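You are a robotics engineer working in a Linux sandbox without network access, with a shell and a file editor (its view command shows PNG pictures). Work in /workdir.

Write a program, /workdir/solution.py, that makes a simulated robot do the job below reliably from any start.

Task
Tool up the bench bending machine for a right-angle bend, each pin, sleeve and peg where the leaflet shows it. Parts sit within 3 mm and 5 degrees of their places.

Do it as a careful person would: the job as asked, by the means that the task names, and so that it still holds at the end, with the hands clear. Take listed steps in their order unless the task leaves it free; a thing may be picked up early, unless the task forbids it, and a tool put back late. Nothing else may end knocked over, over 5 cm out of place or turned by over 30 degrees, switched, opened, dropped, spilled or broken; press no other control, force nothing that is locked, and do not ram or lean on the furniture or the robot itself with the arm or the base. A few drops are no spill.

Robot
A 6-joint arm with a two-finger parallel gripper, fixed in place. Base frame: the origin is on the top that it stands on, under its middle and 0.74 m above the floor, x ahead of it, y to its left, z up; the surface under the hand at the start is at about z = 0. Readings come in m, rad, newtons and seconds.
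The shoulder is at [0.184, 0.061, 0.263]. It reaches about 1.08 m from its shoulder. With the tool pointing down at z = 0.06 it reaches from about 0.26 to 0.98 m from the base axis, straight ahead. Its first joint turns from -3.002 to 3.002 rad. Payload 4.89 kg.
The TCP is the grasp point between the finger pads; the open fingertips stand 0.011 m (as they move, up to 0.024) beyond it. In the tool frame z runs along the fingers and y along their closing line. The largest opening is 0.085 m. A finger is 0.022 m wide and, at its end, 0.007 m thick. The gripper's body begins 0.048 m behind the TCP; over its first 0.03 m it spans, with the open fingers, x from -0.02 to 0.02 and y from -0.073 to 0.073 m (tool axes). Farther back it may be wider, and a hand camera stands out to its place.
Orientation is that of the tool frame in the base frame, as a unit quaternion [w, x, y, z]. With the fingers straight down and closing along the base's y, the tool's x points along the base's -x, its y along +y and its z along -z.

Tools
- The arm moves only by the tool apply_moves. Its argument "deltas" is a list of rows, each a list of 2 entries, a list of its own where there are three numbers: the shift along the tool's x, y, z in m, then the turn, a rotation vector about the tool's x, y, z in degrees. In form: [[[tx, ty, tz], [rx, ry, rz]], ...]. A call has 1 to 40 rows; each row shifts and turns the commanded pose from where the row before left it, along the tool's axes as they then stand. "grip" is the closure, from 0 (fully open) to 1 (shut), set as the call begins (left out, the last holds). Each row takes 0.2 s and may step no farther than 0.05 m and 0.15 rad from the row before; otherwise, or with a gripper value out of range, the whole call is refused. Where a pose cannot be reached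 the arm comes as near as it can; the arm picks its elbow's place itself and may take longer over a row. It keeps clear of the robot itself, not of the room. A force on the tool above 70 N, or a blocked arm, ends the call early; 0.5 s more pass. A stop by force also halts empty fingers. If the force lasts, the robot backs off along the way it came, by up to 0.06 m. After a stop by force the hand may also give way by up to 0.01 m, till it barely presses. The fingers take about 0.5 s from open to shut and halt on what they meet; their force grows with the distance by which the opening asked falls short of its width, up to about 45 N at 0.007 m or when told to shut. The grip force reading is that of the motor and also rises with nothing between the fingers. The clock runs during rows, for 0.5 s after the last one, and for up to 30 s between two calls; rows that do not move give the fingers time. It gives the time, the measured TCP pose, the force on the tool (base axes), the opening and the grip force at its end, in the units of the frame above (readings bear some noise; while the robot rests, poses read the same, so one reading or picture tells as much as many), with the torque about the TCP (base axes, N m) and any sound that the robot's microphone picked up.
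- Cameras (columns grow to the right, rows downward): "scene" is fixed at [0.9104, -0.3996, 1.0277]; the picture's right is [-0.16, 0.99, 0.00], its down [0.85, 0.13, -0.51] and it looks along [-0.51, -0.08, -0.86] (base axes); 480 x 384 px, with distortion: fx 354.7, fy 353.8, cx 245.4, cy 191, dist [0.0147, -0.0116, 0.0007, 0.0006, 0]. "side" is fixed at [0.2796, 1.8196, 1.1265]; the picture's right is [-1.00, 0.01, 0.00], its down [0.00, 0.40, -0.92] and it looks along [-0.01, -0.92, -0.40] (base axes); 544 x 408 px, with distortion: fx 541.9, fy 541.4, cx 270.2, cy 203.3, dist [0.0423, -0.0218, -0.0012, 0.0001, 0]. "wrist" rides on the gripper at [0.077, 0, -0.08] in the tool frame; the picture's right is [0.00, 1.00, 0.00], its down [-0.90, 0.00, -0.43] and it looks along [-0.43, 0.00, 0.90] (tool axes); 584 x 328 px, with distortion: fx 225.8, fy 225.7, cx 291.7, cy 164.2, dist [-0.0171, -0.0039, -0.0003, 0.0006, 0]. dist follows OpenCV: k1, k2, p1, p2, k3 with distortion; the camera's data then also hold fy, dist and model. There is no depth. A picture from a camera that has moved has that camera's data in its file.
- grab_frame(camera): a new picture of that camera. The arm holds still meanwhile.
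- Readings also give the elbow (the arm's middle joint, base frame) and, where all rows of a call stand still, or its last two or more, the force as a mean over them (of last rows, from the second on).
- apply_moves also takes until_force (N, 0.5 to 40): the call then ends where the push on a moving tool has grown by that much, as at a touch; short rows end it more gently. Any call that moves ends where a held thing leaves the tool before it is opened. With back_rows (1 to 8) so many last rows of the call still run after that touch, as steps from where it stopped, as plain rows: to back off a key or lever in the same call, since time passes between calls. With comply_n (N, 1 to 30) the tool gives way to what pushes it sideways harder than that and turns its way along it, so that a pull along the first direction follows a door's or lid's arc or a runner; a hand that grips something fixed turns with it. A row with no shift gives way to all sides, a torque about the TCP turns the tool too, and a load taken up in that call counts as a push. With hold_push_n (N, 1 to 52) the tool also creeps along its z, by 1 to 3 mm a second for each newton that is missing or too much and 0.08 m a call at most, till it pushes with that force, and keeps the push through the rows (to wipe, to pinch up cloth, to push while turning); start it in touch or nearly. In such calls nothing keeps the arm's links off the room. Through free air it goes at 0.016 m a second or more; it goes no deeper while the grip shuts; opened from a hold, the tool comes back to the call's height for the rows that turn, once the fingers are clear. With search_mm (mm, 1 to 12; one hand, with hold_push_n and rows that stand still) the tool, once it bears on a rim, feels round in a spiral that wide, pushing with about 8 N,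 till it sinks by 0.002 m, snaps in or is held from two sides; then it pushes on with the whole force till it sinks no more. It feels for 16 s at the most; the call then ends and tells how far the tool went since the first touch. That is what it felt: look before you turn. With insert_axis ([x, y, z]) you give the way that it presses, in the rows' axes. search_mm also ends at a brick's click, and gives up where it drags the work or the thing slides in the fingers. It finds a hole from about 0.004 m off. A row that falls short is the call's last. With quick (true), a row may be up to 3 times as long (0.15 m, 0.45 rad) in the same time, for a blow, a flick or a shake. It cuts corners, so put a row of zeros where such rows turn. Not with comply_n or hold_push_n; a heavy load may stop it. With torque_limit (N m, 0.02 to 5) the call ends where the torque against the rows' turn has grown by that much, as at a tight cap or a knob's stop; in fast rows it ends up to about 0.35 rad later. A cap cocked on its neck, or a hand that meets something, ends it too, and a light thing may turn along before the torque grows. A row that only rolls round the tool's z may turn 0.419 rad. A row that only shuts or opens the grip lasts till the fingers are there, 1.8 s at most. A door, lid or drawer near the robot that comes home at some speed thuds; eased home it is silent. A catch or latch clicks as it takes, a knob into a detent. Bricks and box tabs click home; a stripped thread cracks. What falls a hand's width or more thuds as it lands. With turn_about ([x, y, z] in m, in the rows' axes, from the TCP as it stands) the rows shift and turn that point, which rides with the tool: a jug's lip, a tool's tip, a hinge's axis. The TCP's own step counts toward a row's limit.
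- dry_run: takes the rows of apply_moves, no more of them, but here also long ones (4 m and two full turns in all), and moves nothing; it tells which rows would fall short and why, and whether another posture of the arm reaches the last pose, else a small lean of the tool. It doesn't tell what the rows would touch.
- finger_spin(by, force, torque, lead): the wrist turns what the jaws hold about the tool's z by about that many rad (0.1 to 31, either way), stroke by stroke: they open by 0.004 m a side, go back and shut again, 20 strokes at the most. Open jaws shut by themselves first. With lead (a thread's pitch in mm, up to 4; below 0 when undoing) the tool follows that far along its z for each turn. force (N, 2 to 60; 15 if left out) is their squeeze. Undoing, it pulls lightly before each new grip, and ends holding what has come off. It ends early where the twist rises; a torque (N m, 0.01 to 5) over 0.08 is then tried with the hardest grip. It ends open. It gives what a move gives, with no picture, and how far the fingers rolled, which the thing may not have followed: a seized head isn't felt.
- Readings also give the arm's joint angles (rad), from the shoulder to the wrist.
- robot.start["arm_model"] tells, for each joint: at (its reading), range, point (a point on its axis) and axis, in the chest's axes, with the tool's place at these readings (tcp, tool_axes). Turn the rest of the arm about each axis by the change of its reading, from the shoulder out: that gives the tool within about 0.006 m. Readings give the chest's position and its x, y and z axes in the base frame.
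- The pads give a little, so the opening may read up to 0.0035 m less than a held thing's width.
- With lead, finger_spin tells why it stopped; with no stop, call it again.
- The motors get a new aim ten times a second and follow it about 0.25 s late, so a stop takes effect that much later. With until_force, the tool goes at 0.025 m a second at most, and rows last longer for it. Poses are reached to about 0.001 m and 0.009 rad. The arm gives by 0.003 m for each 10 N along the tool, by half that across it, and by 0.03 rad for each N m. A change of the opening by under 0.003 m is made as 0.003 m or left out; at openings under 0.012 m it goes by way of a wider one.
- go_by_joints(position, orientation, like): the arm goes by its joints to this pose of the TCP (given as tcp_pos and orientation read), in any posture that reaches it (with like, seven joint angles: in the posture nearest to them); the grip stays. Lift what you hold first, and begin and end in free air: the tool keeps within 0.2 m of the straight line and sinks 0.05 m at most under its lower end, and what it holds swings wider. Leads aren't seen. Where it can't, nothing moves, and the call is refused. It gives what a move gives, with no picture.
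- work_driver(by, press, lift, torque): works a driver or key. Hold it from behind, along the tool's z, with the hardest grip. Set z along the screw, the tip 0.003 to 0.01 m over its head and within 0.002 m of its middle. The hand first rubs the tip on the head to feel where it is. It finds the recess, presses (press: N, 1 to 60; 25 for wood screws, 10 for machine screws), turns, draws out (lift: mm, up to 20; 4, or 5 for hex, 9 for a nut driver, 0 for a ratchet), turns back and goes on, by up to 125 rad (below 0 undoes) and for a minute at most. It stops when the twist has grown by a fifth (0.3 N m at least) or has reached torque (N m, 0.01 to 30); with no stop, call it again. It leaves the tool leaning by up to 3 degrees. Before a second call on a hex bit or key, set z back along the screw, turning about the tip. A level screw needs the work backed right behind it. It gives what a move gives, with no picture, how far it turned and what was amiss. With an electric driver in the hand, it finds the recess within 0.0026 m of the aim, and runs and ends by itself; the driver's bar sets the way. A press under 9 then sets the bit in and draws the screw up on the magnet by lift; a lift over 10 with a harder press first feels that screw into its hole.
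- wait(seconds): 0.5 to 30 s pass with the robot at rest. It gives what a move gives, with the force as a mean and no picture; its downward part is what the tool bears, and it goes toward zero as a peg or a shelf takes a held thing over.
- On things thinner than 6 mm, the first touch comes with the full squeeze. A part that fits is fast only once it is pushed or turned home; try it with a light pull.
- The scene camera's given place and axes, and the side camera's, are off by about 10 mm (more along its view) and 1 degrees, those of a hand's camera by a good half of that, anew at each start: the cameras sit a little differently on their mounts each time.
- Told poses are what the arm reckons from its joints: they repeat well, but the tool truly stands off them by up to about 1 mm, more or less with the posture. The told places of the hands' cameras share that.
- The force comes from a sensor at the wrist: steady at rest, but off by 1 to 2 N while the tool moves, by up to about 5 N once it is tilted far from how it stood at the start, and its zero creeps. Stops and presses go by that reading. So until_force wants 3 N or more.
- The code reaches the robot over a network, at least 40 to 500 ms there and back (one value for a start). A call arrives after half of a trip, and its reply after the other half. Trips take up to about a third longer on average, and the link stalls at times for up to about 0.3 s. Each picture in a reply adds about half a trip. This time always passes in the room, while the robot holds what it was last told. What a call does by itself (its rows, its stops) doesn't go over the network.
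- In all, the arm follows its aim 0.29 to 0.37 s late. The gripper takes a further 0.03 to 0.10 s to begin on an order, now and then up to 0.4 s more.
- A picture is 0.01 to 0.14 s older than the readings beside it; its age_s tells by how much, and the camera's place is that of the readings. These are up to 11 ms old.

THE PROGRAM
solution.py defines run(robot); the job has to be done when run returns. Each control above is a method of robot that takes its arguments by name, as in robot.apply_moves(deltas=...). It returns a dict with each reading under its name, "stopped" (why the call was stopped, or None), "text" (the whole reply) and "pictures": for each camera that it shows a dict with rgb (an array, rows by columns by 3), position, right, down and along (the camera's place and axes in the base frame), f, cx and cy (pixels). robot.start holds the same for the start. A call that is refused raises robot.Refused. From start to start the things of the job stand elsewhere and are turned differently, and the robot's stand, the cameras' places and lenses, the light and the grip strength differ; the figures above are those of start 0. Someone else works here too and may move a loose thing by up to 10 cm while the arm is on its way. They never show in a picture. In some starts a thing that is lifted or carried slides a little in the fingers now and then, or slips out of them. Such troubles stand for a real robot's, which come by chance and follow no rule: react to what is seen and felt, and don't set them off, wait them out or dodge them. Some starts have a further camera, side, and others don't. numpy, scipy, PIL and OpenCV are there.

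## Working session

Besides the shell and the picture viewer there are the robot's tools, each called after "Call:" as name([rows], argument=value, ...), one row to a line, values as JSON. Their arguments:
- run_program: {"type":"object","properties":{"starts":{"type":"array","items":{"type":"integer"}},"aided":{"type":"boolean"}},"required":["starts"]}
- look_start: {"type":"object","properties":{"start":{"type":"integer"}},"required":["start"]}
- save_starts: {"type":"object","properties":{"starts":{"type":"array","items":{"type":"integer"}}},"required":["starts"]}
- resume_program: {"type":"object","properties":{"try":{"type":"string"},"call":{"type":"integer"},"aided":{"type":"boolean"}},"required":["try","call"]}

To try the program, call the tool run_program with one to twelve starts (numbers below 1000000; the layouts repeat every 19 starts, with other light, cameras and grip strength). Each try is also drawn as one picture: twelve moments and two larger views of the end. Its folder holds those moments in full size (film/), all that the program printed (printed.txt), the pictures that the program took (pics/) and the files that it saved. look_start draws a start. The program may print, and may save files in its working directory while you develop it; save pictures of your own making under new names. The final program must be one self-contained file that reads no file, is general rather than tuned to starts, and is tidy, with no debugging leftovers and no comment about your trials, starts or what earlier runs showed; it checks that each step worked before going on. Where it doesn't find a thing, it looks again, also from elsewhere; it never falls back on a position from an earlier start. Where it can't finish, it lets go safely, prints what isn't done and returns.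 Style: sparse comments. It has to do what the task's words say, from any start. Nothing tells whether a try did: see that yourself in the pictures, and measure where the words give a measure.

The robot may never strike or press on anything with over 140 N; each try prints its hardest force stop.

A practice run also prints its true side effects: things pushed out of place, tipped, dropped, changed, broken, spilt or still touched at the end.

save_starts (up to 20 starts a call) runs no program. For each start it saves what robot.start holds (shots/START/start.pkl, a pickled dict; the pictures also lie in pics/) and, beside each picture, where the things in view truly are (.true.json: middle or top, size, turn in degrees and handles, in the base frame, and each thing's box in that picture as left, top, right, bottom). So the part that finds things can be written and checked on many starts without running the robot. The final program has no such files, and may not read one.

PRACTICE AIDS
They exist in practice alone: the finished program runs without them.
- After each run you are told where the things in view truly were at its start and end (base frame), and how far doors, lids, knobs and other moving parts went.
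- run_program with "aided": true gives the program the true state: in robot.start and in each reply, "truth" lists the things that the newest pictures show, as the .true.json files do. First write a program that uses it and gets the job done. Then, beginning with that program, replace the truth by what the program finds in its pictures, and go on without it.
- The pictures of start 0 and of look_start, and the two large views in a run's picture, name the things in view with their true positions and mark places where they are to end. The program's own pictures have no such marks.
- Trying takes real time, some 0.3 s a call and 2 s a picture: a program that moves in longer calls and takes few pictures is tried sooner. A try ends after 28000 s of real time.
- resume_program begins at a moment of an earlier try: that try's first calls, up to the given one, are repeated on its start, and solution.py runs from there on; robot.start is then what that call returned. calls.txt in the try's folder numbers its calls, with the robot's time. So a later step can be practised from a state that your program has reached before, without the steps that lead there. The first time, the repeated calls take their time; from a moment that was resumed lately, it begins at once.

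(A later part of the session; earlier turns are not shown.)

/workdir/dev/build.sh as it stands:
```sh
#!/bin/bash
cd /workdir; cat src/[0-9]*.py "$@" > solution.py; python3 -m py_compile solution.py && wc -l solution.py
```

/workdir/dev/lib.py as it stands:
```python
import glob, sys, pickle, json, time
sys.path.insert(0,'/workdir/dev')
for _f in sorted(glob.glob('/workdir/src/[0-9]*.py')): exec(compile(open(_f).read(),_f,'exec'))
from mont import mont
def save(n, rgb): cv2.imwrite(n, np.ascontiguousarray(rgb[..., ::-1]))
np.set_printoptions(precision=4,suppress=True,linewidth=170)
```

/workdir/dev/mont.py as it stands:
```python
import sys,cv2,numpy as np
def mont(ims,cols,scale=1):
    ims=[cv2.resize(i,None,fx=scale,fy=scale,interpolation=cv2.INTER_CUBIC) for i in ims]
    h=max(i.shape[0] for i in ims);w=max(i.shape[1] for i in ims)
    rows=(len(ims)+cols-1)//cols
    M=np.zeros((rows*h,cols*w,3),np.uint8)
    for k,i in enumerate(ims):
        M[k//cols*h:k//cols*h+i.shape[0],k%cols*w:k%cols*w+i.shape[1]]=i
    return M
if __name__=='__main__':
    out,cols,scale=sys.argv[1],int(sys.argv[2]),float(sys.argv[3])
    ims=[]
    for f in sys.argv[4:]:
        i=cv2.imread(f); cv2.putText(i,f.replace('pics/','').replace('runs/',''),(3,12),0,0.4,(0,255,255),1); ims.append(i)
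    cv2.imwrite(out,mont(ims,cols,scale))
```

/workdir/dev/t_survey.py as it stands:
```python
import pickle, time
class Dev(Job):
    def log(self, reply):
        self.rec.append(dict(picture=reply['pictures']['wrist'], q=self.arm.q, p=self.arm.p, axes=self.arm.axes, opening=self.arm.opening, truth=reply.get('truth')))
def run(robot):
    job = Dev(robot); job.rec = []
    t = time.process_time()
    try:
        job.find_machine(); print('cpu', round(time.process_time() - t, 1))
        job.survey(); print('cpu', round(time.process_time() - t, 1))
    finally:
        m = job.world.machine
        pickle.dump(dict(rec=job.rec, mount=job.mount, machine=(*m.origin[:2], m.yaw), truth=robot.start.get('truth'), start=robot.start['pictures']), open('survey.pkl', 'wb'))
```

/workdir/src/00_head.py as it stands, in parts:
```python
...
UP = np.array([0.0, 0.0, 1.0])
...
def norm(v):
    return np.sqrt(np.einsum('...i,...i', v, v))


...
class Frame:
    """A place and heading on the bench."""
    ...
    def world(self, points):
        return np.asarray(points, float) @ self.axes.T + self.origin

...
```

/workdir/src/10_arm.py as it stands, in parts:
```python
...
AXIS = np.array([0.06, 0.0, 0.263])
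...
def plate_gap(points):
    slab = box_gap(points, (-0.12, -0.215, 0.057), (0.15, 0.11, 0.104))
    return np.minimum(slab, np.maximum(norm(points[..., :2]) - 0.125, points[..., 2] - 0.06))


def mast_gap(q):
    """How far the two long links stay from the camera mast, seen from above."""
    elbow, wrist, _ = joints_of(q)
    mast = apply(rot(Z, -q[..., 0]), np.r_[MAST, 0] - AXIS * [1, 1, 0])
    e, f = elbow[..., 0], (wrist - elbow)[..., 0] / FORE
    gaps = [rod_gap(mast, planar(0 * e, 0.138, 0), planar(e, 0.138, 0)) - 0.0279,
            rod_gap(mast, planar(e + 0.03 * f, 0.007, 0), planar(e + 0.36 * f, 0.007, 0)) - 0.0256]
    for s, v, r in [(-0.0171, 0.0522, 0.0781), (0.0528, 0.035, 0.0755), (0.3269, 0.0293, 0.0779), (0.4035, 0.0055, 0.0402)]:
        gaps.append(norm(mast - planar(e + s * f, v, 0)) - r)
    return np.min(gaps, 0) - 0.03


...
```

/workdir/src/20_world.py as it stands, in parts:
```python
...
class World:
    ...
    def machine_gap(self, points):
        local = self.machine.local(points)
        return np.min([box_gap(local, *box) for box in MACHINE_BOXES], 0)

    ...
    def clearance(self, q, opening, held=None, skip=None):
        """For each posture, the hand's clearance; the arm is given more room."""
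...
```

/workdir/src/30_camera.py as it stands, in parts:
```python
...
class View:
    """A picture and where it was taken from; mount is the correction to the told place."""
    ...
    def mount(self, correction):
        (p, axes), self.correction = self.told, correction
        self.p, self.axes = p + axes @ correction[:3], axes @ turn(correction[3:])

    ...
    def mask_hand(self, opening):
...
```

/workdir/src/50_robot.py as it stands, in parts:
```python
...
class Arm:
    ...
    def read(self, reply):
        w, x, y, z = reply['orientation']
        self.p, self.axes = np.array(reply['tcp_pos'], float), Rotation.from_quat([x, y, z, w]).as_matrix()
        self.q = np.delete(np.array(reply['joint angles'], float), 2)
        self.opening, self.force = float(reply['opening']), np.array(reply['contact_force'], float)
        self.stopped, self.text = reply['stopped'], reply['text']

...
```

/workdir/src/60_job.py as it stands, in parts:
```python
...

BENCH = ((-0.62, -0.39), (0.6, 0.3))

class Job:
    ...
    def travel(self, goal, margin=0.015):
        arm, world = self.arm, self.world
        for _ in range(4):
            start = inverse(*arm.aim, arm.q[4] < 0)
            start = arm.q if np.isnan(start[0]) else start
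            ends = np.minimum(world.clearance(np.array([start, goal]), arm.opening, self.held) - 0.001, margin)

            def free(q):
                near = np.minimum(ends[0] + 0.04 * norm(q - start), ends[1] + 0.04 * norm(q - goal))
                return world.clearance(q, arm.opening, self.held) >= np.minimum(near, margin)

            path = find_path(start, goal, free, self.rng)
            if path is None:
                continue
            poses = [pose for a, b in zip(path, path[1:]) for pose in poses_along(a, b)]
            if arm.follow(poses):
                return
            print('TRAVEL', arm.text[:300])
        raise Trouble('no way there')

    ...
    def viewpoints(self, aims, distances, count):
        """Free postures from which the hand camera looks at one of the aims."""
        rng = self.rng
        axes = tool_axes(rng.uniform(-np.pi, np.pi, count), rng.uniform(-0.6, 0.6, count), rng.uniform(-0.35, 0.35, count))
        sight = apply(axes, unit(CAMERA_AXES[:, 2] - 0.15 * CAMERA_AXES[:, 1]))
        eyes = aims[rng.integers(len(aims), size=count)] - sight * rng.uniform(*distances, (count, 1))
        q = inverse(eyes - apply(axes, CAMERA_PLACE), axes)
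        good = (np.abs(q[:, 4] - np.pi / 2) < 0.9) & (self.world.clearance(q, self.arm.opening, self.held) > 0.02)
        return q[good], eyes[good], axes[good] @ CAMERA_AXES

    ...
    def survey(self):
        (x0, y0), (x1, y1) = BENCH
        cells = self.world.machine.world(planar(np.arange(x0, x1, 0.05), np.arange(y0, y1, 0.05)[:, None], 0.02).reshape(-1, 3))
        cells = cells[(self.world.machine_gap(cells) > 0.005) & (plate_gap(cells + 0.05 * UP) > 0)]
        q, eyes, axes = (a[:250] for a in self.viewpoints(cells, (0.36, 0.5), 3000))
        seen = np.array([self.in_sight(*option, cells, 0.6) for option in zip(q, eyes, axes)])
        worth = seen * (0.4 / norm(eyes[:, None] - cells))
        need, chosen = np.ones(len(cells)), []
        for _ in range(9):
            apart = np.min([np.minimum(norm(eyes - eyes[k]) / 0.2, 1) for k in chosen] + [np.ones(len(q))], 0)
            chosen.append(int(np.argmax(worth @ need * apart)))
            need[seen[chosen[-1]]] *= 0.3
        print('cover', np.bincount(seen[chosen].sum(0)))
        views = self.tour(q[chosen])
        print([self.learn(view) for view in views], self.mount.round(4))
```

Call:
run_program(starts=[0,6,12], aided=true)

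```text
start 0: the program ran to its end; ended at 61 s after 22 calls; force stops 0; side effects: none; picture: runs/011_start0/film.png
truly, at the start (base frame, m): hardened pin middle [0.601, -0.397, 0.039], turned -174.0 degrees; large former middle [0.373, -0.248, 0.015], turned 109.0 degrees; hardened pin middle [0.569, -0.461, 0.039], turned -77.0 degrees; bright roller middle [0.223, -0.156, 0.015], turned -180.0 degrees; hardened pin middle [0.547, -0.718, 0.039], turned -24.0 degrees; stop sleeve middle [0.023, -0.245, 0.019], turned -180.0 degrees; angle peg middle [0.46, -0.579, 0.024], turned 99.0 degrees; pin holder middle [0.532, -0.55, 0.014], turned 142.0 degrees
truly, at the end (base frame, m): hardened pin middle [0.601, -0.397, 0.039], turned -174.0 degrees; large former middle [0.373, -0.248, 0.015], turned 109.0 degrees; hardened pin middle [0.569, -0.461, 0.039], turned -77.0 degrees; bright roller middle [0.223, -0.156, 0.015], turned -180.0 degrees; hardened pin middle [0.547, -0.718, 0.039], turned -24.0 degrees; stop sleeve middle [0.023, -0.245, 0.019], turned -180.0 degrees; angle peg middle [0.46, -0.579, 0.024], turned 99.0 degrees
machine 0.64 0.76 0.65 22 [-0.007  0.009  0.   ]
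cpu 2.9
cover [  1  19  77 114  53   5]
TRAVEL time_s: 58.2
tcp_pos: [-0.2248, 0.3629, 0.3641]
orientation: [0.029, 0.722, 0.685, -0.094]
contact_force: [1.1, 1.0, 0.0]
wrist_torque: [-0.12, 0.18, -0.04]
opening: 0.085
grasp_force: 0.1
joint angles: [1.862, -0.052, 0.0, 1.808, 1.62, 1.429, -2.805]
elbow: [0.0599, -0.023, 0.6871]
out of reach, ap
TRAVEL time_s: 59.2
tcp_pos: [-0.2258, 0.3612, 0.3637]
orientation: [0.029, 0.722, 0.685, -0.093]
contact_force: [0.9, 0.4, 0.1]
wrist_torque: [-0.05, 0.16, -0.04]
opening: 0.085
grasp_force: 0.0
joint angles: [1.868, -0.054, 0.0, 1.812, 1.621, 1.429, -2.801]
elbow: [0.0601, -0.024, 0.687]
out of reach, ap
TRAVEL time_s: 60.1
tcp_pos: [-0.2257, 0.3605, 0.3638]
orientation: [0.029, 0.722, 0.685, -0.093]
contact_force: [0.7, 0.7, -0.1]
wrist_torque: [-0.1, 0.13, -0.03]
opening: 0.085
grasp_force: 0.1
joint angles: [1.868, -0.056, 0.0, 1.813, 1.621, 1.429, -2.801]
elbow: [0.06, -0.0249, 0.6869]
out of reach, ap
TRAVEL time_s: 61.1
tcp_pos: [-0.2257, 0.3605, 0.3638]
orientation: [0.029, 0.722, 0.685, -0.093]
contact_force: [0.6, 0.7, -0.1]
wrist_torque: [-0.1, 0.12, -0.03]
opening: 0.085
grasp_force: 0.1
joint angles: [1.868, -0.056, 0.0, 1.813, 1.621, 1.429, -2.801]
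elbow: [0.06, -0.0249, 0.6869]
out of reach, ap
[0, 5, 0, 13, 9, 1, 3] [ 0.002  -0.0017 -0.0113  0.0058  0.009   0.0028]
cpu 12.9

start 6: the program ran to its end; ended at 64 s after 22 calls; force stops 0; side effects: none; picture: runs/011_start6/film.png
truly, at the start (base frame, m): hardened pin middle [0.496, -0.531, 0.039], turned -68.0 degrees; large former middle [-0.072, -0.34, 0.015], turned 10.0 degrees; hardened pin middle [0.422, -0.424, 0.039], turned 159.0 degrees; bright roller middle [0.229, -0.346, 0.015], turned -112.0 degrees; hardened pin middle [0.403, -0.776, 0.039], turned -126.0 degrees; stop sleeve middle [-0.146, -0.264, 0.019], turned 145.0 degrees; angle peg middle [0.238, -0.748, 0.03], turned 140.0 degrees
truly, at the end (base frame, m): hardened pin middle [0.496, -0.531, 0.039], turned -68.0 degrees; large former middle [-0.072, -0.34, 0.015], turned 10.0 degrees; hardened pin middle [0.422, -0.424, 0.039], turned 159.0 degrees; bright roller middle [0.229, -0.346, 0.015], turned -112.0 degrees; hardened pin middle [0.403, -0.776, 0.039], turned -126.0 degrees; stop sleeve middle [-0.146, -0.264, 0.019], turned 145.0 degrees; angle peg middle [0.238, -0.748, 0.03], turned 140.0 degrees
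machine 0.69 0.87 0.83 22 [-0.032  0.039  0.   ]
cpu 2.8
cover [ 5 16 77 97 57 11  4]
TRAVEL time_s: 59.7
tcp_pos: [-0.2384, 0.3825, 0.3686]
orientation: [-0.113, -0.171, 0.978, -0.027]
contact_force: [0.7, -1.0, -1.5]
wrist_torque: [0.14, 0.14, -0.03]
opening: 0.0851
grasp_force: 0.0
joint angles: [1.833, -0.068, 0.0, 1.843, 1.74, 1.342, 1.484]
elbow: [0.0611, -0.03, 0.687]
out of reach, a
TRAVEL time_s: 61.1
tcp_pos: [-0.2397, 0.3817, 0.3689]
orientation: [-0.114, -0.171, 0.978, -0.027]
contact_force: [0.4, -0.9, -1.0]
wrist_torque: [0.14, 0.09, -0.03]
opening: 0.0851
grasp_force: 0.0
joint angles: [1.836, -0.068, 0.0, 1.843, 1.742, 1.339, 1.485]
elbow: [0.0611, -0.03, 0.687]
out of reach, 
TRAVEL time_s: 62.3
tcp_pos: [-0.2409, 0.38, 0.3688]
orientation: [-0.114, -0.171, 0.978, -0.027]
contact_force: [0.5, -0.8, -0.8]
wrist_torque: [0.12, 0.09, -0.01]
opening: 0.0851
grasp_force: 0.1
joint angles: [1.838, -0.072, 0.0, 1.847, 1.742, 1.339, 1.489]
elbow: [0.0611, -0.031, 0.687]
out of reach, a
TRAVEL time_s: 63.5
tcp_pos: [-0.2426, 0.3786, 0.3688]
orientation: [-0.114, -0.171, 0.978, -0.027]
contact_force: [0.8, -1.2, -0.9]
wrist_torque: [0.19, 0.14, -0.03]
opening: 0.0851
grasp_force: 0.1
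joint angles: [1.843, -0.072, 0.0, 1.847, 1.744, 1.339, 1.494]
elbow: [0.0611, -0.031, 0.687]
out of reach,
[10, 16, 1, 0, 2, 9, 18] [-0.0006 -0.0003 -0.0003  0.0069  0.0006 -0.0011]
cpu 13.2

start 12: the program ran to its end; ended at 53 s after 24 calls; force stops 0; side effects: none; picture: runs/011_start12/film.png
truly, at the start (base frame, m): hardened pin middle [0.146, 0.76, 0.039], turned 148.0 degrees; large former middle [0.275, 0.134, 0.015], turned -14.0 degrees; hardened pin middle [0.171, 0.601, 0.039], turned 74.0 degrees; bright roller middle [0.279, -0.008, 0.015], turned -109.0 degrees; hardened pin middle [0.312, 0.719, 0.039], turned 17.0 degrees; stop sleeve middle [0.22, 0.068, 0.019], turned -178.0 degrees; angle peg middle [0.418, 0.628, 0.011], turned -171.0 degrees
truly, at the end (base frame, m): hardened pin middle [0.146, 0.76, 0.039], turned 148.0 degrees; large former middle [0.275, 0.134, 0.015], turned -14.0 degrees; hardened pin middle [0.171, 0.601, 0.039], turned 74.0 degrees; bright roller middle [0.279, -0.008, 0.015], turned -109.0 degrees; hardened pin middle [0.312, 0.719, 0.039], turned 17.0 degrees; stop sleeve middle [0.22, 0.068, 0.019], turned -178.0 degrees; angle peg middle [0.418, 0.628, 0.011], turned -171.0 degrees
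machine 0.61 0.81 0.79 22 [-0.02   0.037  0.   ]
cpu 2.9
cover [  0  20  64 127  46  13]
TRAVEL time_s: 49.9
tcp_pos: [-0.1861, 0.3249, 0.3269]
orientation: [0.025, 0.96, -0.1, 0.26]
contact_force: [-1.7, 1.6, -0.2]
wrist_torque: [-0.24, -0.2, -0.1]
opening: 0.0852
grasp_force: 0.0
joint angles: [2.11, 0.047, 0.0, 1.822, 1.492, 1.951, -0.75]
elbow: [0.044, 0.014, 0.6877]
out of reach, approach
TRAVEL time_s: 50.9
tcp_pos: [-0.1863, 0.3242, 0.3256]
orientation: [0.026, 0.96, -0.1, 0.26]
contact_force: [-1.6, 1.5, -0.3]
wrist_torque: [-0.23, -0.19, -0.11]
opening: 0.0852
grasp_force: 0.1
joint angles: [2.112, 0.047, 0.0, 1.824, 1.494, 1.951, -0.749]
elbow: [0.044, 0.014, 0.6877]
out of reach, appr
TRAVEL time_s: 51.8
tcp_pos: [-0.1863, 0.3242, 0.3256]
orientation: [0.026, 0.96, -0.1, 0.26]
contact_force: [-1.7, 1.7, -0.1]
wrist_torque: [-0.26, -0.19, -0.13]
opening: 0.0852
grasp_force: 0.1
joint angles: [2.112, 0.047, 0.0, 1.824, 1.494, 1.951, -0.749]
elbow: [0.044, 0.014, 0.6877]
out of reach, appr
TRAVEL time_s: 52.7
tcp_pos: [-0.1863, 0.3242, 0.3256]
orientation: [0.026, 0.96, -0.1, 0.26]
contact_force: [-1.5, 1.6, -0.2]
wrist_torque: [-0.24, -0.17, -0.11]
opening: 0.0852
grasp_force: 0.1
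joint angles: [2.112, 0.047, 0.0, 1.824, 1.494, 1.951, -0.749]
elbow: [0.044, 0.014, 0.6877]
out of reach, appr
[0, 1, 0, 5, 13, 0, 8, 0] [ 0.0017  0.0007  0.     -0.003   0.0012  0.0031]
cpu 3.9
```

```bash
cd /workdir && cat >> dev/lib.py <<'E'
def load(path):
    d=pickle.load(open(path,'rb')); V=[]
    for r in d['rec']:
        v=View(r['picture']); v.mount(d['mount']); v.mask_hand(r['opening']); v.q=r['q']; v.rec=r; V.append(v)
    T={}
    for r in [d]+d['rec']:
        for t in r['truth'] or []: T.setdefault((t['name'],tuple(t['centre'])),t)
    return V,Frame(*d['machine']),list(T.values()),d
E
python3 - <<'E'
exec(open('/workdir/dev/lib.py').read())
V,M,T,d=load('runs/011_start0/survey.pkl')
save('tmp/a.png',mont([v.rgb for v in V],3,1.1))
for t in T: print(t)
E
grep -A14 TRAVEL runs/011_start0/printed.txt | head -15
```

```text
{'name': 'hardened pin', 'centre': [0.601, -0.397, 0.039], 'size': [0.02, 0.02, 0.078], 'yaw': -174.0, 'tilt': 0, 'foot_top_z': [0.0, 0.078]}
{'name': 'large former', 'centre': [0.373, -0.248, 0.015], 'size': [0.058, 0.058, 0.03], 'yaw': 109.0, 'tilt': 0, 'foot_top_z': [0.0, 0.03]}
{'name': 'hardened pin', 'centre': [0.569, -0.461, 0.039], 'size': [0.02, 0.02, 0.078], 'yaw': -77.0, 'tilt': 0, 'foot_top_z': [0.0, 0.078]}
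{'name': 'bright roller', 'centre': [0.223, -0.156, 0.015], 'size': [0.038, 0.038, 0.03], 'yaw': -180.0, 'tilt': 0, 'foot_top_z': [0.0, 0.03]}
{'name': 'hardened pin', 'centre': [0.547, -0.718, 0.039], 'size': [0.02, 0.02, 0.078], 'yaw': -24.0, 'tilt': 0, 'foot_top_z': [0.0, 0.078]}
{'name': 'stop sleeve', 'centre': [0.023, -0.245, 0.019], 'size': [0.038, 0.038, 0.038], 'yaw': -180.0, 'tilt': 0, 'foot_top_z': [0.0, 0.038]}
{'name': 'angle peg', 'centre': [0.46, -0.579, 0.024], 'size': [0.022, 0.022, 0.048], 'yaw': 99.0, 'tilt': 0, 'foot_top_z': [0.0, 0.049]}
{'name': 'pin holder', 'centre': [0.532, -0.55, 0.014], 'size': [0.104, 0.108, 0.028], 'yaw': 142.0, 'tilt': 0, 'foot_top_z': [0.0, 0.028]}
{'name': 'leaflet', 'centre': [-0.218, -0.354, 0.133], 'size': [0.42, 0.193, 0.265], 'yaw': 135.0, 'tilt': 0, 'foot_top_z': [0.0, 0.265]}
TRAVEL time_s: 58.2
tcp_pos: [-0.2248, 0.3629, 0.3641]
orientation: [0.029, 0.722, 0.685, -0.094]
contact_force: [1.1, 1.0, 0.0]
wrist_torque: [-0.12, 0.18, -0.04]
opening: 0.085
grasp_force: 0.1
joint angles: [1.862, -0.052, 0.0, 1.808, 1.62, 1.429, -2.805]
elbow: [0.0599, -0.023, 0.6871]
out of reach, ap
TRAVEL time_s: 59.2
tcp_pos: [-0.2258, 0.3612, 0.3637]
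orientation: [0.029, 0.722, 0.685, -0.093]
contact_force: [0.9, 0.4, 0.1]
wrist_torque: [-0.05, 0.16, -0.04]
```

View /workdir/tmp/a.png

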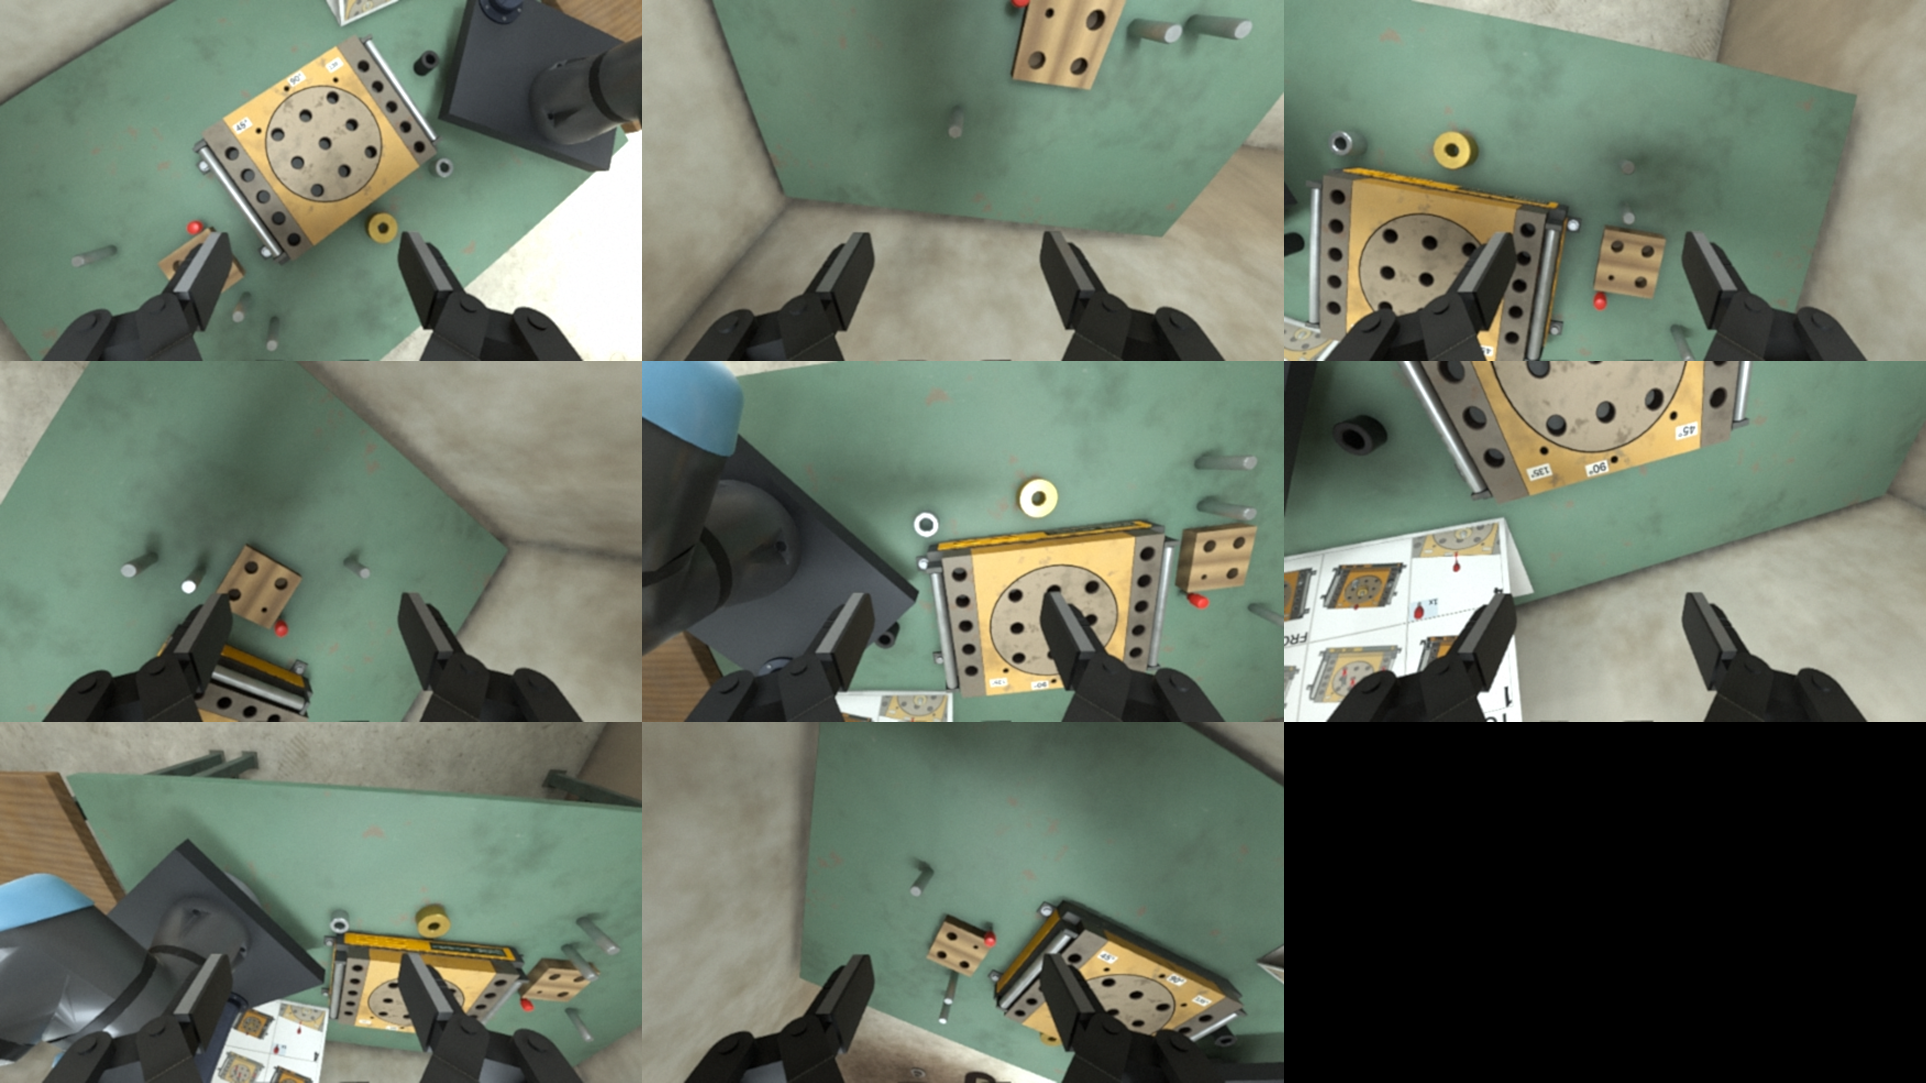

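```bash
cd /workdir && python3 - <<'E'
s=open('src/10_arm.py').read()
s=s.replace("""    for s, v, r in [(-0.0171, 0.0522, 0.0781), (0.0528, 0.035, 0.0755), (0.3269, 0.0293, 0.0779), (0.4035, 0.0055, 0.0402)]:
""","""    for s, v, r in [(0, 0.155, 0.08), (-0.0171, 0.0522, 0.0781), (0.0528, 0.035, 0.0755),
                    (0.3269, 0.0293, 0.0779), (0.4035, 0.0055, 0.0402)]:
""")
open('src/10_arm.py','w').write(s)
s=open('src/60_job.py').read()
s=s.replace("""        good = (np.abs(q[:, 4] - np.pi / 2) < 0.9) & (self.world.clearance(q, self.arm.opening, self.held) > 0.02)
""","""        facing = np.arctan2(*(self.world.machine.origin - AXIS)[1::-1])
        good = (np.abs(q[:, 4] - np.pi / 2) < 0.9) & (np.abs(q[:, 0] - facing) < 1.7)
        good &= self.world.clearance(q, self.arm.opening, self.held) > 0.02
""")
s=s.replace("print('TRAVEL', arm.text[:300])","print('TRAVEL', arm.q, arm.text[-150:])")
s=s.replace("BENCH = ((-0.62, -0.39), (0.6, 0.3))","BENCH = ((-0.62, -0.39), (0.6, 0.3))")
s=s.replace("""        cells = cells[(self.world.machine_gap(cells) > 0.005) & (plate_gap(cells + 0.05 * UP) > 0)]
""","""        cells = cells[(self.world.machine_gap(cells) > 0.005) & (plate_gap(cells + 0.05 * UP) > 0)]
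""")
s=s.replace("""        need, chosen = np.ones(len(cells)), []
""","""        need, chosen = 1 + 2 * (norm(cells - self.world.machine.origin) < 0.45) * 1.0, []
""")
open('src/60_job.py','w').write(s)
E
dev/build.sh dev/t_survey.py
```

```text
716 solution.py
```

Call:
run_program(starts=[19,1,2,3,4,5,25,7,8,9], aided=true)

```text
start 19: the program ran to its end; ended at 40 s after 19 calls; force stops 0; side effects: none; picture: runs/012_start19/film.png
truly, at the start (base frame, m): hardened pin middle [0.601, -0.397, 0.039], turned -174.0 degrees; large former middle [0.373, -0.248, 0.015], turned 109.0 degrees; hardened pin middle [0.569, -0.461, 0.039], turned -77.0 degrees; bright roller middle [0.223, -0.156, 0.015], turned -180.0 degrees; hardened pin middle [0.547, -0.718, 0.039], turned -24.0 degrees; stop sleeve middle [0.023, -0.245, 0.019], turned -180.0 degrees; angle peg middle [0.46, -0.579, 0.024], turned 99.0 degrees
truly, at the end (base frame, m): hardened pin middle [0.601, -0.397, 0.039], turned -174.0 degrees; large former middle [0.373, -0.248, 0.015], turned 109.0 degrees; hardened pin middle [0.569, -0.461, 0.039], turned -77.0 degrees; bright roller middle [0.223, -0.156, 0.015], turned -180.0 degrees; hardened pin middle [0.547, -0.718, 0.039], turned -24.0 degrees; angle peg middle [0.46, -0.579, 0.024], turned 99.0 degrees
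machine 0.44 0.83 0.78 22 [ 0.001 -0.002  0.   ]
cpu 2.7
cover [ 1 35 68 78 71 14]
[6, 9, 14, 9, 0, 1, 1, 1] [-0.0037  0.0008 -0.0062  0.0025  0.0008  0.0012]
cpu 14.3

start 1: the program ran to its end; ended at 38 s after 17 calls; force stops 0; side effects: none; picture: runs/012_start1/film.png
truly, at the start (base frame, m): hardened pin middle [0.414, -0.727, 0.039], turned 96.0 degrees; large former middle [-0.018, -0.334, 0.015], turned -59.0 degrees; hardened pin middle [0.322, -0.75, 0.039], turned 150.0 degrees; bright roller middle [0.316, -0.536, 0.015], turned 34.0 degrees; hardened pin middle [0.495, -0.844, 0.039], turned -157.0 degrees; stop sleeve middle [-0.155, -0.424, 0.019], turned 118.0 degrees; angle peg middle [0.25, -0.833, 0.024], turned 131.0 degrees; leaflet middle [-0.304, -0.528, 0.133], turned 127.0 degrees
truly, at the end (base frame, m): hardened pin middle [0.414, -0.727, 0.039], turned 96.0 degrees; large former middle [-0.018, -0.334, 0.015], turned -59.0 degrees; hardened pin middle [0.322, -0.75, 0.039], turned 150.0 degrees; bright roller middle [0.316, -0.536, 0.015], turned 34.0 degrees; hardened pin middle [0.495, -0.844, 0.039], turned -157.0 degrees; stop sleeve middle [-0.155, -0.424, 0.019], turned 118.0 degrees; angle peg middle [0.25, -0.833, 0.024], turned 131.0 degrees; pin holder middle [0.374, -0.812, 0.014], turned 131.0 degrees
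machine 0.83 0.89 0.81 22 [ 0.008 -0.012  0.   ]
cpu 2.4
cover [ 4 30 63 73 80 24  2]
[9, 15, 1, 8, 9, 0, 13] [-0.0068  0.0089  0.0051  0.0008  0.0133  0.0049]
cpu 20.9

start 2: the program ran to its end; ended at 57 s after 20 calls; force stops 0; side effects: none; picture: runs/012_start2/film.png
truly, at the start (base frame, m): hardened pin middle [0.737, -0.611, 0.039], turned 162.0 degrees; large former middle [-0.031, -0.365, 0.015], turned 155.0 degrees; hardened pin middle [0.576, -0.491, 0.039], turned 1.0 degrees; bright roller middle [0.406, -0.279, 0.015], turned -57.0 degrees; hardened pin middle [0.533, -0.712, 0.043], turned 147.0 degrees; stop sleeve middle [0.109, -0.424, 0.019], turned -55.0 degrees; angle peg middle [0.49, -0.684, 0.03], turned 147.0 degrees
truly, at the end (base frame, m): hardened pin middle [0.737, -0.611, 0.039], turned 162.0 degrees; large former middle [-0.031, -0.365, 0.015], turned 155.0 degrees; hardened pin middle [0.576, -0.491, 0.039], turned 1.0 degrees; bright roller middle [0.406, -0.279, 0.015], turned -57.0 degrees; hardened pin middle [0.533, -0.712, 0.043], turned 147.0 degrees; stop sleeve middle [0.109, -0.424, 0.019], turned -55.0 degrees; angle peg middle [0.49, -0.684, 0.03], turned 147.0 degrees
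machine 0.83 0.87 0.76 22 [0.024 0.006 0.   ]
cpu 2.6
cover [  2  23  47 103  70  23   4]
[8, 7, 2, 9, 11, 8, 18, 2] [ 0.0005 -0.0024  0.0067 -0.0032  0.0003 -0.0022]
cpu 12.1

start 3: the program ran to its end; ended at 31 s after 17 calls; force stops 0; side effects: none; picture: runs/012_start3/film.png
truly, at the start (base frame, m): hardened pin middle [0.541, -0.649, 0.039], turned -84.0 degrees; large former middle [0.284, -0.38, 0.015], turned 37.0 degrees; hardened pin middle [0.452, -0.516, 0.039], turned 7.0 degrees; bright roller middle [-0.021, -0.369, 0.015], turned -135.0 degrees; hardened pin middle [0.31, -0.726, 0.039], turned -103.0 degrees; stop sleeve middle [-0.078, -0.327, 0.019], turned -48.0 degrees; angle peg middle [0.391, -0.724, 0.03], turned 134.0 degrees
truly, at the end (base frame, m): hardened pin middle [0.541, -0.649, 0.039], turned -84.0 degrees; large former middle [0.284, -0.38, 0.015], turned 37.0 degrees; hardened pin middle [0.452, -0.516, 0.039], turned 7.0 degrees; bright roller middle [-0.021, -0.369, 0.015], turned -135.0 degrees; hardened pin middle [0.31, -0.726, 0.039], turned -103.0 degrees; stop sleeve middle [-0.078, -0.327, 0.019], turned -48.0 degrees; angle peg middle [0.391, -0.724, 0.03], turned 134.0 degrees; pin holder middle [0.429, -0.723, 0.014], turned 134.0 degrees
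machine 0.86 0.89 0.84 22 [0.01  0.012 0.   ]
cpu 2.5
cover [  1  18  41 115  80  15]
[15, 11, 15, 2, 0, 0, 10] [ 0.0043 -0.0005 -0.0001 -0.0014 -0.0115 -0.0091]
cpu 20.9

start 4: the program ran to its end; ended at 46 s after 17 calls; force stops 0; side effects: none; picture: runs/012_start4/film.png
truly, at the start (base frame, m): hardened pin middle [0.522, -0.615, 0.039], turned 104.0 degrees; large former middle [0.009, -0.285, 0.015], turned -67.0 degrees; hardened pin middle [0.406, -0.697, 0.043], turned 131.0 degrees; bright roller middle [0.197, -0.271, 0.015], turned -96.0 degrees; hardened pin middle [0.503, -0.682, 0.039], turned -118.0 degrees; stop sleeve middle [0.001, -0.394, 0.019], turned -143.0 degrees; angle peg middle [0.306, -0.685, 0.024], turned -180.0 degrees
truly, at the end (base frame, m): hardened pin middle [0.522, -0.615, 0.039], turned 104.0 degrees; large former middle [0.009, -0.285, 0.015], turned -67.0 degrees; hardened pin middle [0.406, -0.697, 0.043], turned 131.0 degrees; bright roller middle [0.197, -0.271, 0.015], turned -96.0 degrees; hardened pin middle [0.503, -0.682, 0.039], turned -118.0 degrees; stop sleeve middle [0.001, -0.394, 0.019], turned -143.0 degrees; angle peg middle [0.306, -0.685, 0.024], turned -180.0 degrees; leaflet middle [-0.225, -0.492, 0.133], turned 134.0 degrees
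machine 0.47 0.85 0.76 22 [ 0.    -0.011  0.   ]
cpu 2.5
cover [ 3 15 89 92 67  3]
[7, 3, 0, 11, 11, 10, 11] [ 0.003   0.0056 -0.0069 -0.006   0.0045  0.0012]
cpu 19.6

start 5: the program ran to its end; ended at 33 s after 19 calls; force stops 0; side effects: none; picture: runs/012_start5/film.png
truly, at the start (base frame, m): hardened pin middle [0.478, -0.712, 0.039], turned 42.0 degrees; large former middle [-0.132, -0.297, 0.015], turned -39.0 degrees; hardened pin middle [0.464, -0.596, 0.039], turned -103.0 degrees; bright roller middle [0.106, -0.234, 0.015], turned -132.0 degrees; hardened pin middle [0.471, -0.643, 0.039], turned 142.0 degrees; stop sleeve middle [-0.08, -0.371, 0.019], turned 89.0 degrees; angle peg middle [0.393, -0.53, 0.024], turned -25.0 degrees
truly, at the end (base frame, m): hardened pin middle [0.478, -0.712, 0.039], turned 42.0 degrees; large former middle [-0.132, -0.297, 0.015], turned -39.0 degrees; hardened pin middle [0.464, -0.596, 0.039], turned -103.0 degrees; bright roller middle [0.106, -0.234, 0.015], turned -132.0 degrees; hardened pin middle [0.471, -0.643, 0.039], turned 142.0 degrees; stop sleeve middle [-0.08, -0.371, 0.019], turned 89.0 degrees; angle peg middle [0.393, -0.53, 0.024], turned -25.0 degrees; pin holder middle [0.373, -0.74, 0.014], turned 127.0 degrees
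machine 0.84 0.82 0.71 21 [-0.01   0.023  0.   ]
cpu 2.7
cover [ 4 27 65 95 53 21  3  1]
[0, 0, 0, 0, 0, 0, 0, 2] [-0.0014  0.0005 -0.0092 -0.      0.      0.    ]
cpu 12.7

start 25: the program ran to its end; ended at 37 s after 19 calls; force stops 0; side effects: none; picture: runs/012_start25/film.png
truly, at the start (base frame, m): hardened pin middle [0.496, -0.531, 0.039], turned -68.0 degrees; large former middle [-0.072, -0.34, 0.015], turned 10.0 degrees; hardened pin middle [0.422, -0.424, 0.039], turned 159.0 degrees; bright roller middle [0.229, -0.346, 0.015], turned -112.0 degrees; hardened pin middle [0.403, -0.776, 0.039], turned -126.0 degrees; stop sleeve middle [-0.146, -0.264, 0.019], turned 145.0 degrees; angle peg middle [0.238, -0.748, 0.03], turned 140.0 degrees
truly, at the end (base frame, m): hardened pin middle [0.496, -0.531, 0.039], turned -68.0 degrees; large former middle [-0.072, -0.34, 0.015], turned 10.0 degrees; hardened pin middle [0.422, -0.424, 0.039], turned 159.0 degrees; bright roller middle [0.229, -0.346, 0.015], turned -112.0 degrees; hardened pin middle [0.403, -0.776, 0.039], turned -126.0 degrees; stop sleeve middle [-0.146, -0.264, 0.019], turned 145.0 degrees; angle peg middle [0.238, -0.748, 0.03], turned 140.0 degrees
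machine 0.84 0.87 0.77 22 [-0.003 -0.006  0.   ]
cpu 2.3
cover [  5  33  56 102  44  24   3]
[0, 0, 4, 11, 18, 9, 0, 0] [-0.0034 -0.0037  0.0038 -0.0001  0.0013  0.0012]
cpu 13.4

start 7: the program ran to its end; ended at 34 s after 19 calls; force stops 0; side effects: none; picture: runs/012_start7/film.png
truly, at the start (base frame, m): hardened pin middle [0.417, -0.656, 0.039], turned 60.0 degrees; large former middle [-0.148, -0.3, 0.015], turned 64.0 degrees; hardened pin middle [0.442, -0.603, 0.039], turned 14.0 degrees; bright roller middle [0.238, -0.457, 0.015], turned 31.0 degrees; hardened pin middle [0.208, -0.91, 0.039], turned -102.0 degrees; stop sleeve middle [-0.04, -0.393, 0.019], turned -10.0 degrees; angle peg middle [0.171, -0.871, 0.024], turned 163.0 degrees
truly, at the end (base frame, m): hardened pin middle [0.417, -0.656, 0.039], turned 60.0 degrees; large former middle [-0.148, -0.3, 0.015], turned 64.0 degrees; hardened pin middle [0.442, -0.603, 0.039], turned 14.0 degrees; bright roller middle [0.238, -0.457, 0.015], turned 31.0 degrees; hardened pin middle [0.208, -0.91, 0.039], turned -102.0 degrees; stop sleeve middle [-0.04, -0.393, 0.019], turned -10.0 degrees; angle peg middle [0.171, -0.871, 0.024], turned 163.0 degrees; pin holder middle [0.3, -0.833, 0.014], turned 125.0 degrees
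machine 0.61 0.8 0.72 22 [ 0.05 -0.06  0.  ]
cpu 2.7
cover [ 1 23 65 73 75 30  7]
[4, 16, 12, 12, 10, 9, 2, 1] [ 0.0044 -0.0015 -0.0095  0.0044 -0.0081 -0.0154]
cpu 12.9

start 8: the program ran to its end; ended at 36 s after 19 calls; force stops 0; side effects: none; picture: runs/012_start8/film.png
truly, at the start (base frame, m): hardened pin middle [0.539, -0.465, 0.039], turned -113.0 degrees; large former middle [0.097, -0.29, 0.015], turned 150.0 degrees; hardened pin middle [0.562, -0.604, 0.043], turned 146.0 degrees; bright roller middle [-0.023, -0.24, 0.015], turned 74.0 degrees; hardened pin middle [0.665, -0.739, 0.039], turned 112.0 degrees; stop sleeve middle [0.006, -0.44, 0.019], turned -20.0 degrees; angle peg middle [0.465, -0.762, 0.024], turned -164.0 degrees; leaflet middle [-0.156, -0.562, 0.133], turned 145.0 degrees
truly, at the end (base frame, m): hardened pin middle [0.539, -0.465, 0.039], turned -113.0 degrees; large former middle [0.097, -0.29, 0.015], turned 150.0 degrees; hardened pin middle [0.562, -0.604, 0.043], turned 146.0 degrees; bright roller middle [-0.023, -0.24, 0.015], turned 74.0 degrees; hardened pin middle [0.665, -0.739, 0.039], turned 112.0 degrees; stop sleeve middle [0.006, -0.44, 0.019], turned -20.0 degrees; angle peg middle [0.465, -0.762, 0.024], turned -164.0 degrees
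machine 0.83 0.87 0.8 22 [0.021 0.001 0.   ]
cpu 2.4
cover [  1  25  67 102  50  24   3]
[12, 0, 8, 19, 20, 12, 2, 6] [ 0.0002  0.0044  0.0009  0.0019 -0.0007 -0.0043]
cpu 13.0

start 9: the program ran to its end; ended at 60 s after 20 calls; force stops 0; side effects: none; picture: runs/012_start9/film.png
truly, at the start (base frame, m): hardened pin middle [0.583, -0.701, 0.039], turned 40.0 degrees; large former middle [-0.009, -0.323, 0.015], turned -123.0 degrees; hardened pin middle [0.48, -0.46, 0.039], turned 18.0 degrees; bright roller middle [0.282, -0.262, 0.015], turned -152.0 degrees; hardened pin middle [0.435, -0.758, 0.039], turned 110.0 degrees; stop sleeve middle [-0.129, -0.381, 0.019], turned -10.0 degrees; angle peg middle [0.501, -0.558, 0.024], turned 56.0 degrees
truly, at the end (base frame, m): hardened pin middle [0.583, -0.701, 0.039], turned 40.0 degrees; large former middle [-0.009, -0.323, 0.015], turned -123.0 degrees; hardened pin middle [0.48, -0.46, 0.039], turned 18.0 degrees; bright roller middle [0.282, -0.262, 0.015], turned -152.0 degrees; hardened pin middle [0.435, -0.758, 0.039], turned 110.0 degrees; stop sleeve middle [-0.129, -0.381, 0.019], turned -10.0 degrees; angle peg middle [0.501, -0.558, 0.024], turned 56.0 degrees; leaflet middle [-0.306, -0.445, 0.133], turned 145.0 degrees
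machine 0.83 0.86 0.78 22 [-0.     0.024  0.   ]
cpu 2.3
cover [ 4 19 53 82 66 38  7]
[0, 0, 0, 0, 0, 0, 0, 0] [-0.0009  0.0011 -0.0067 -0.0003 -0.004  -0.0008]
cpu 12.3
```

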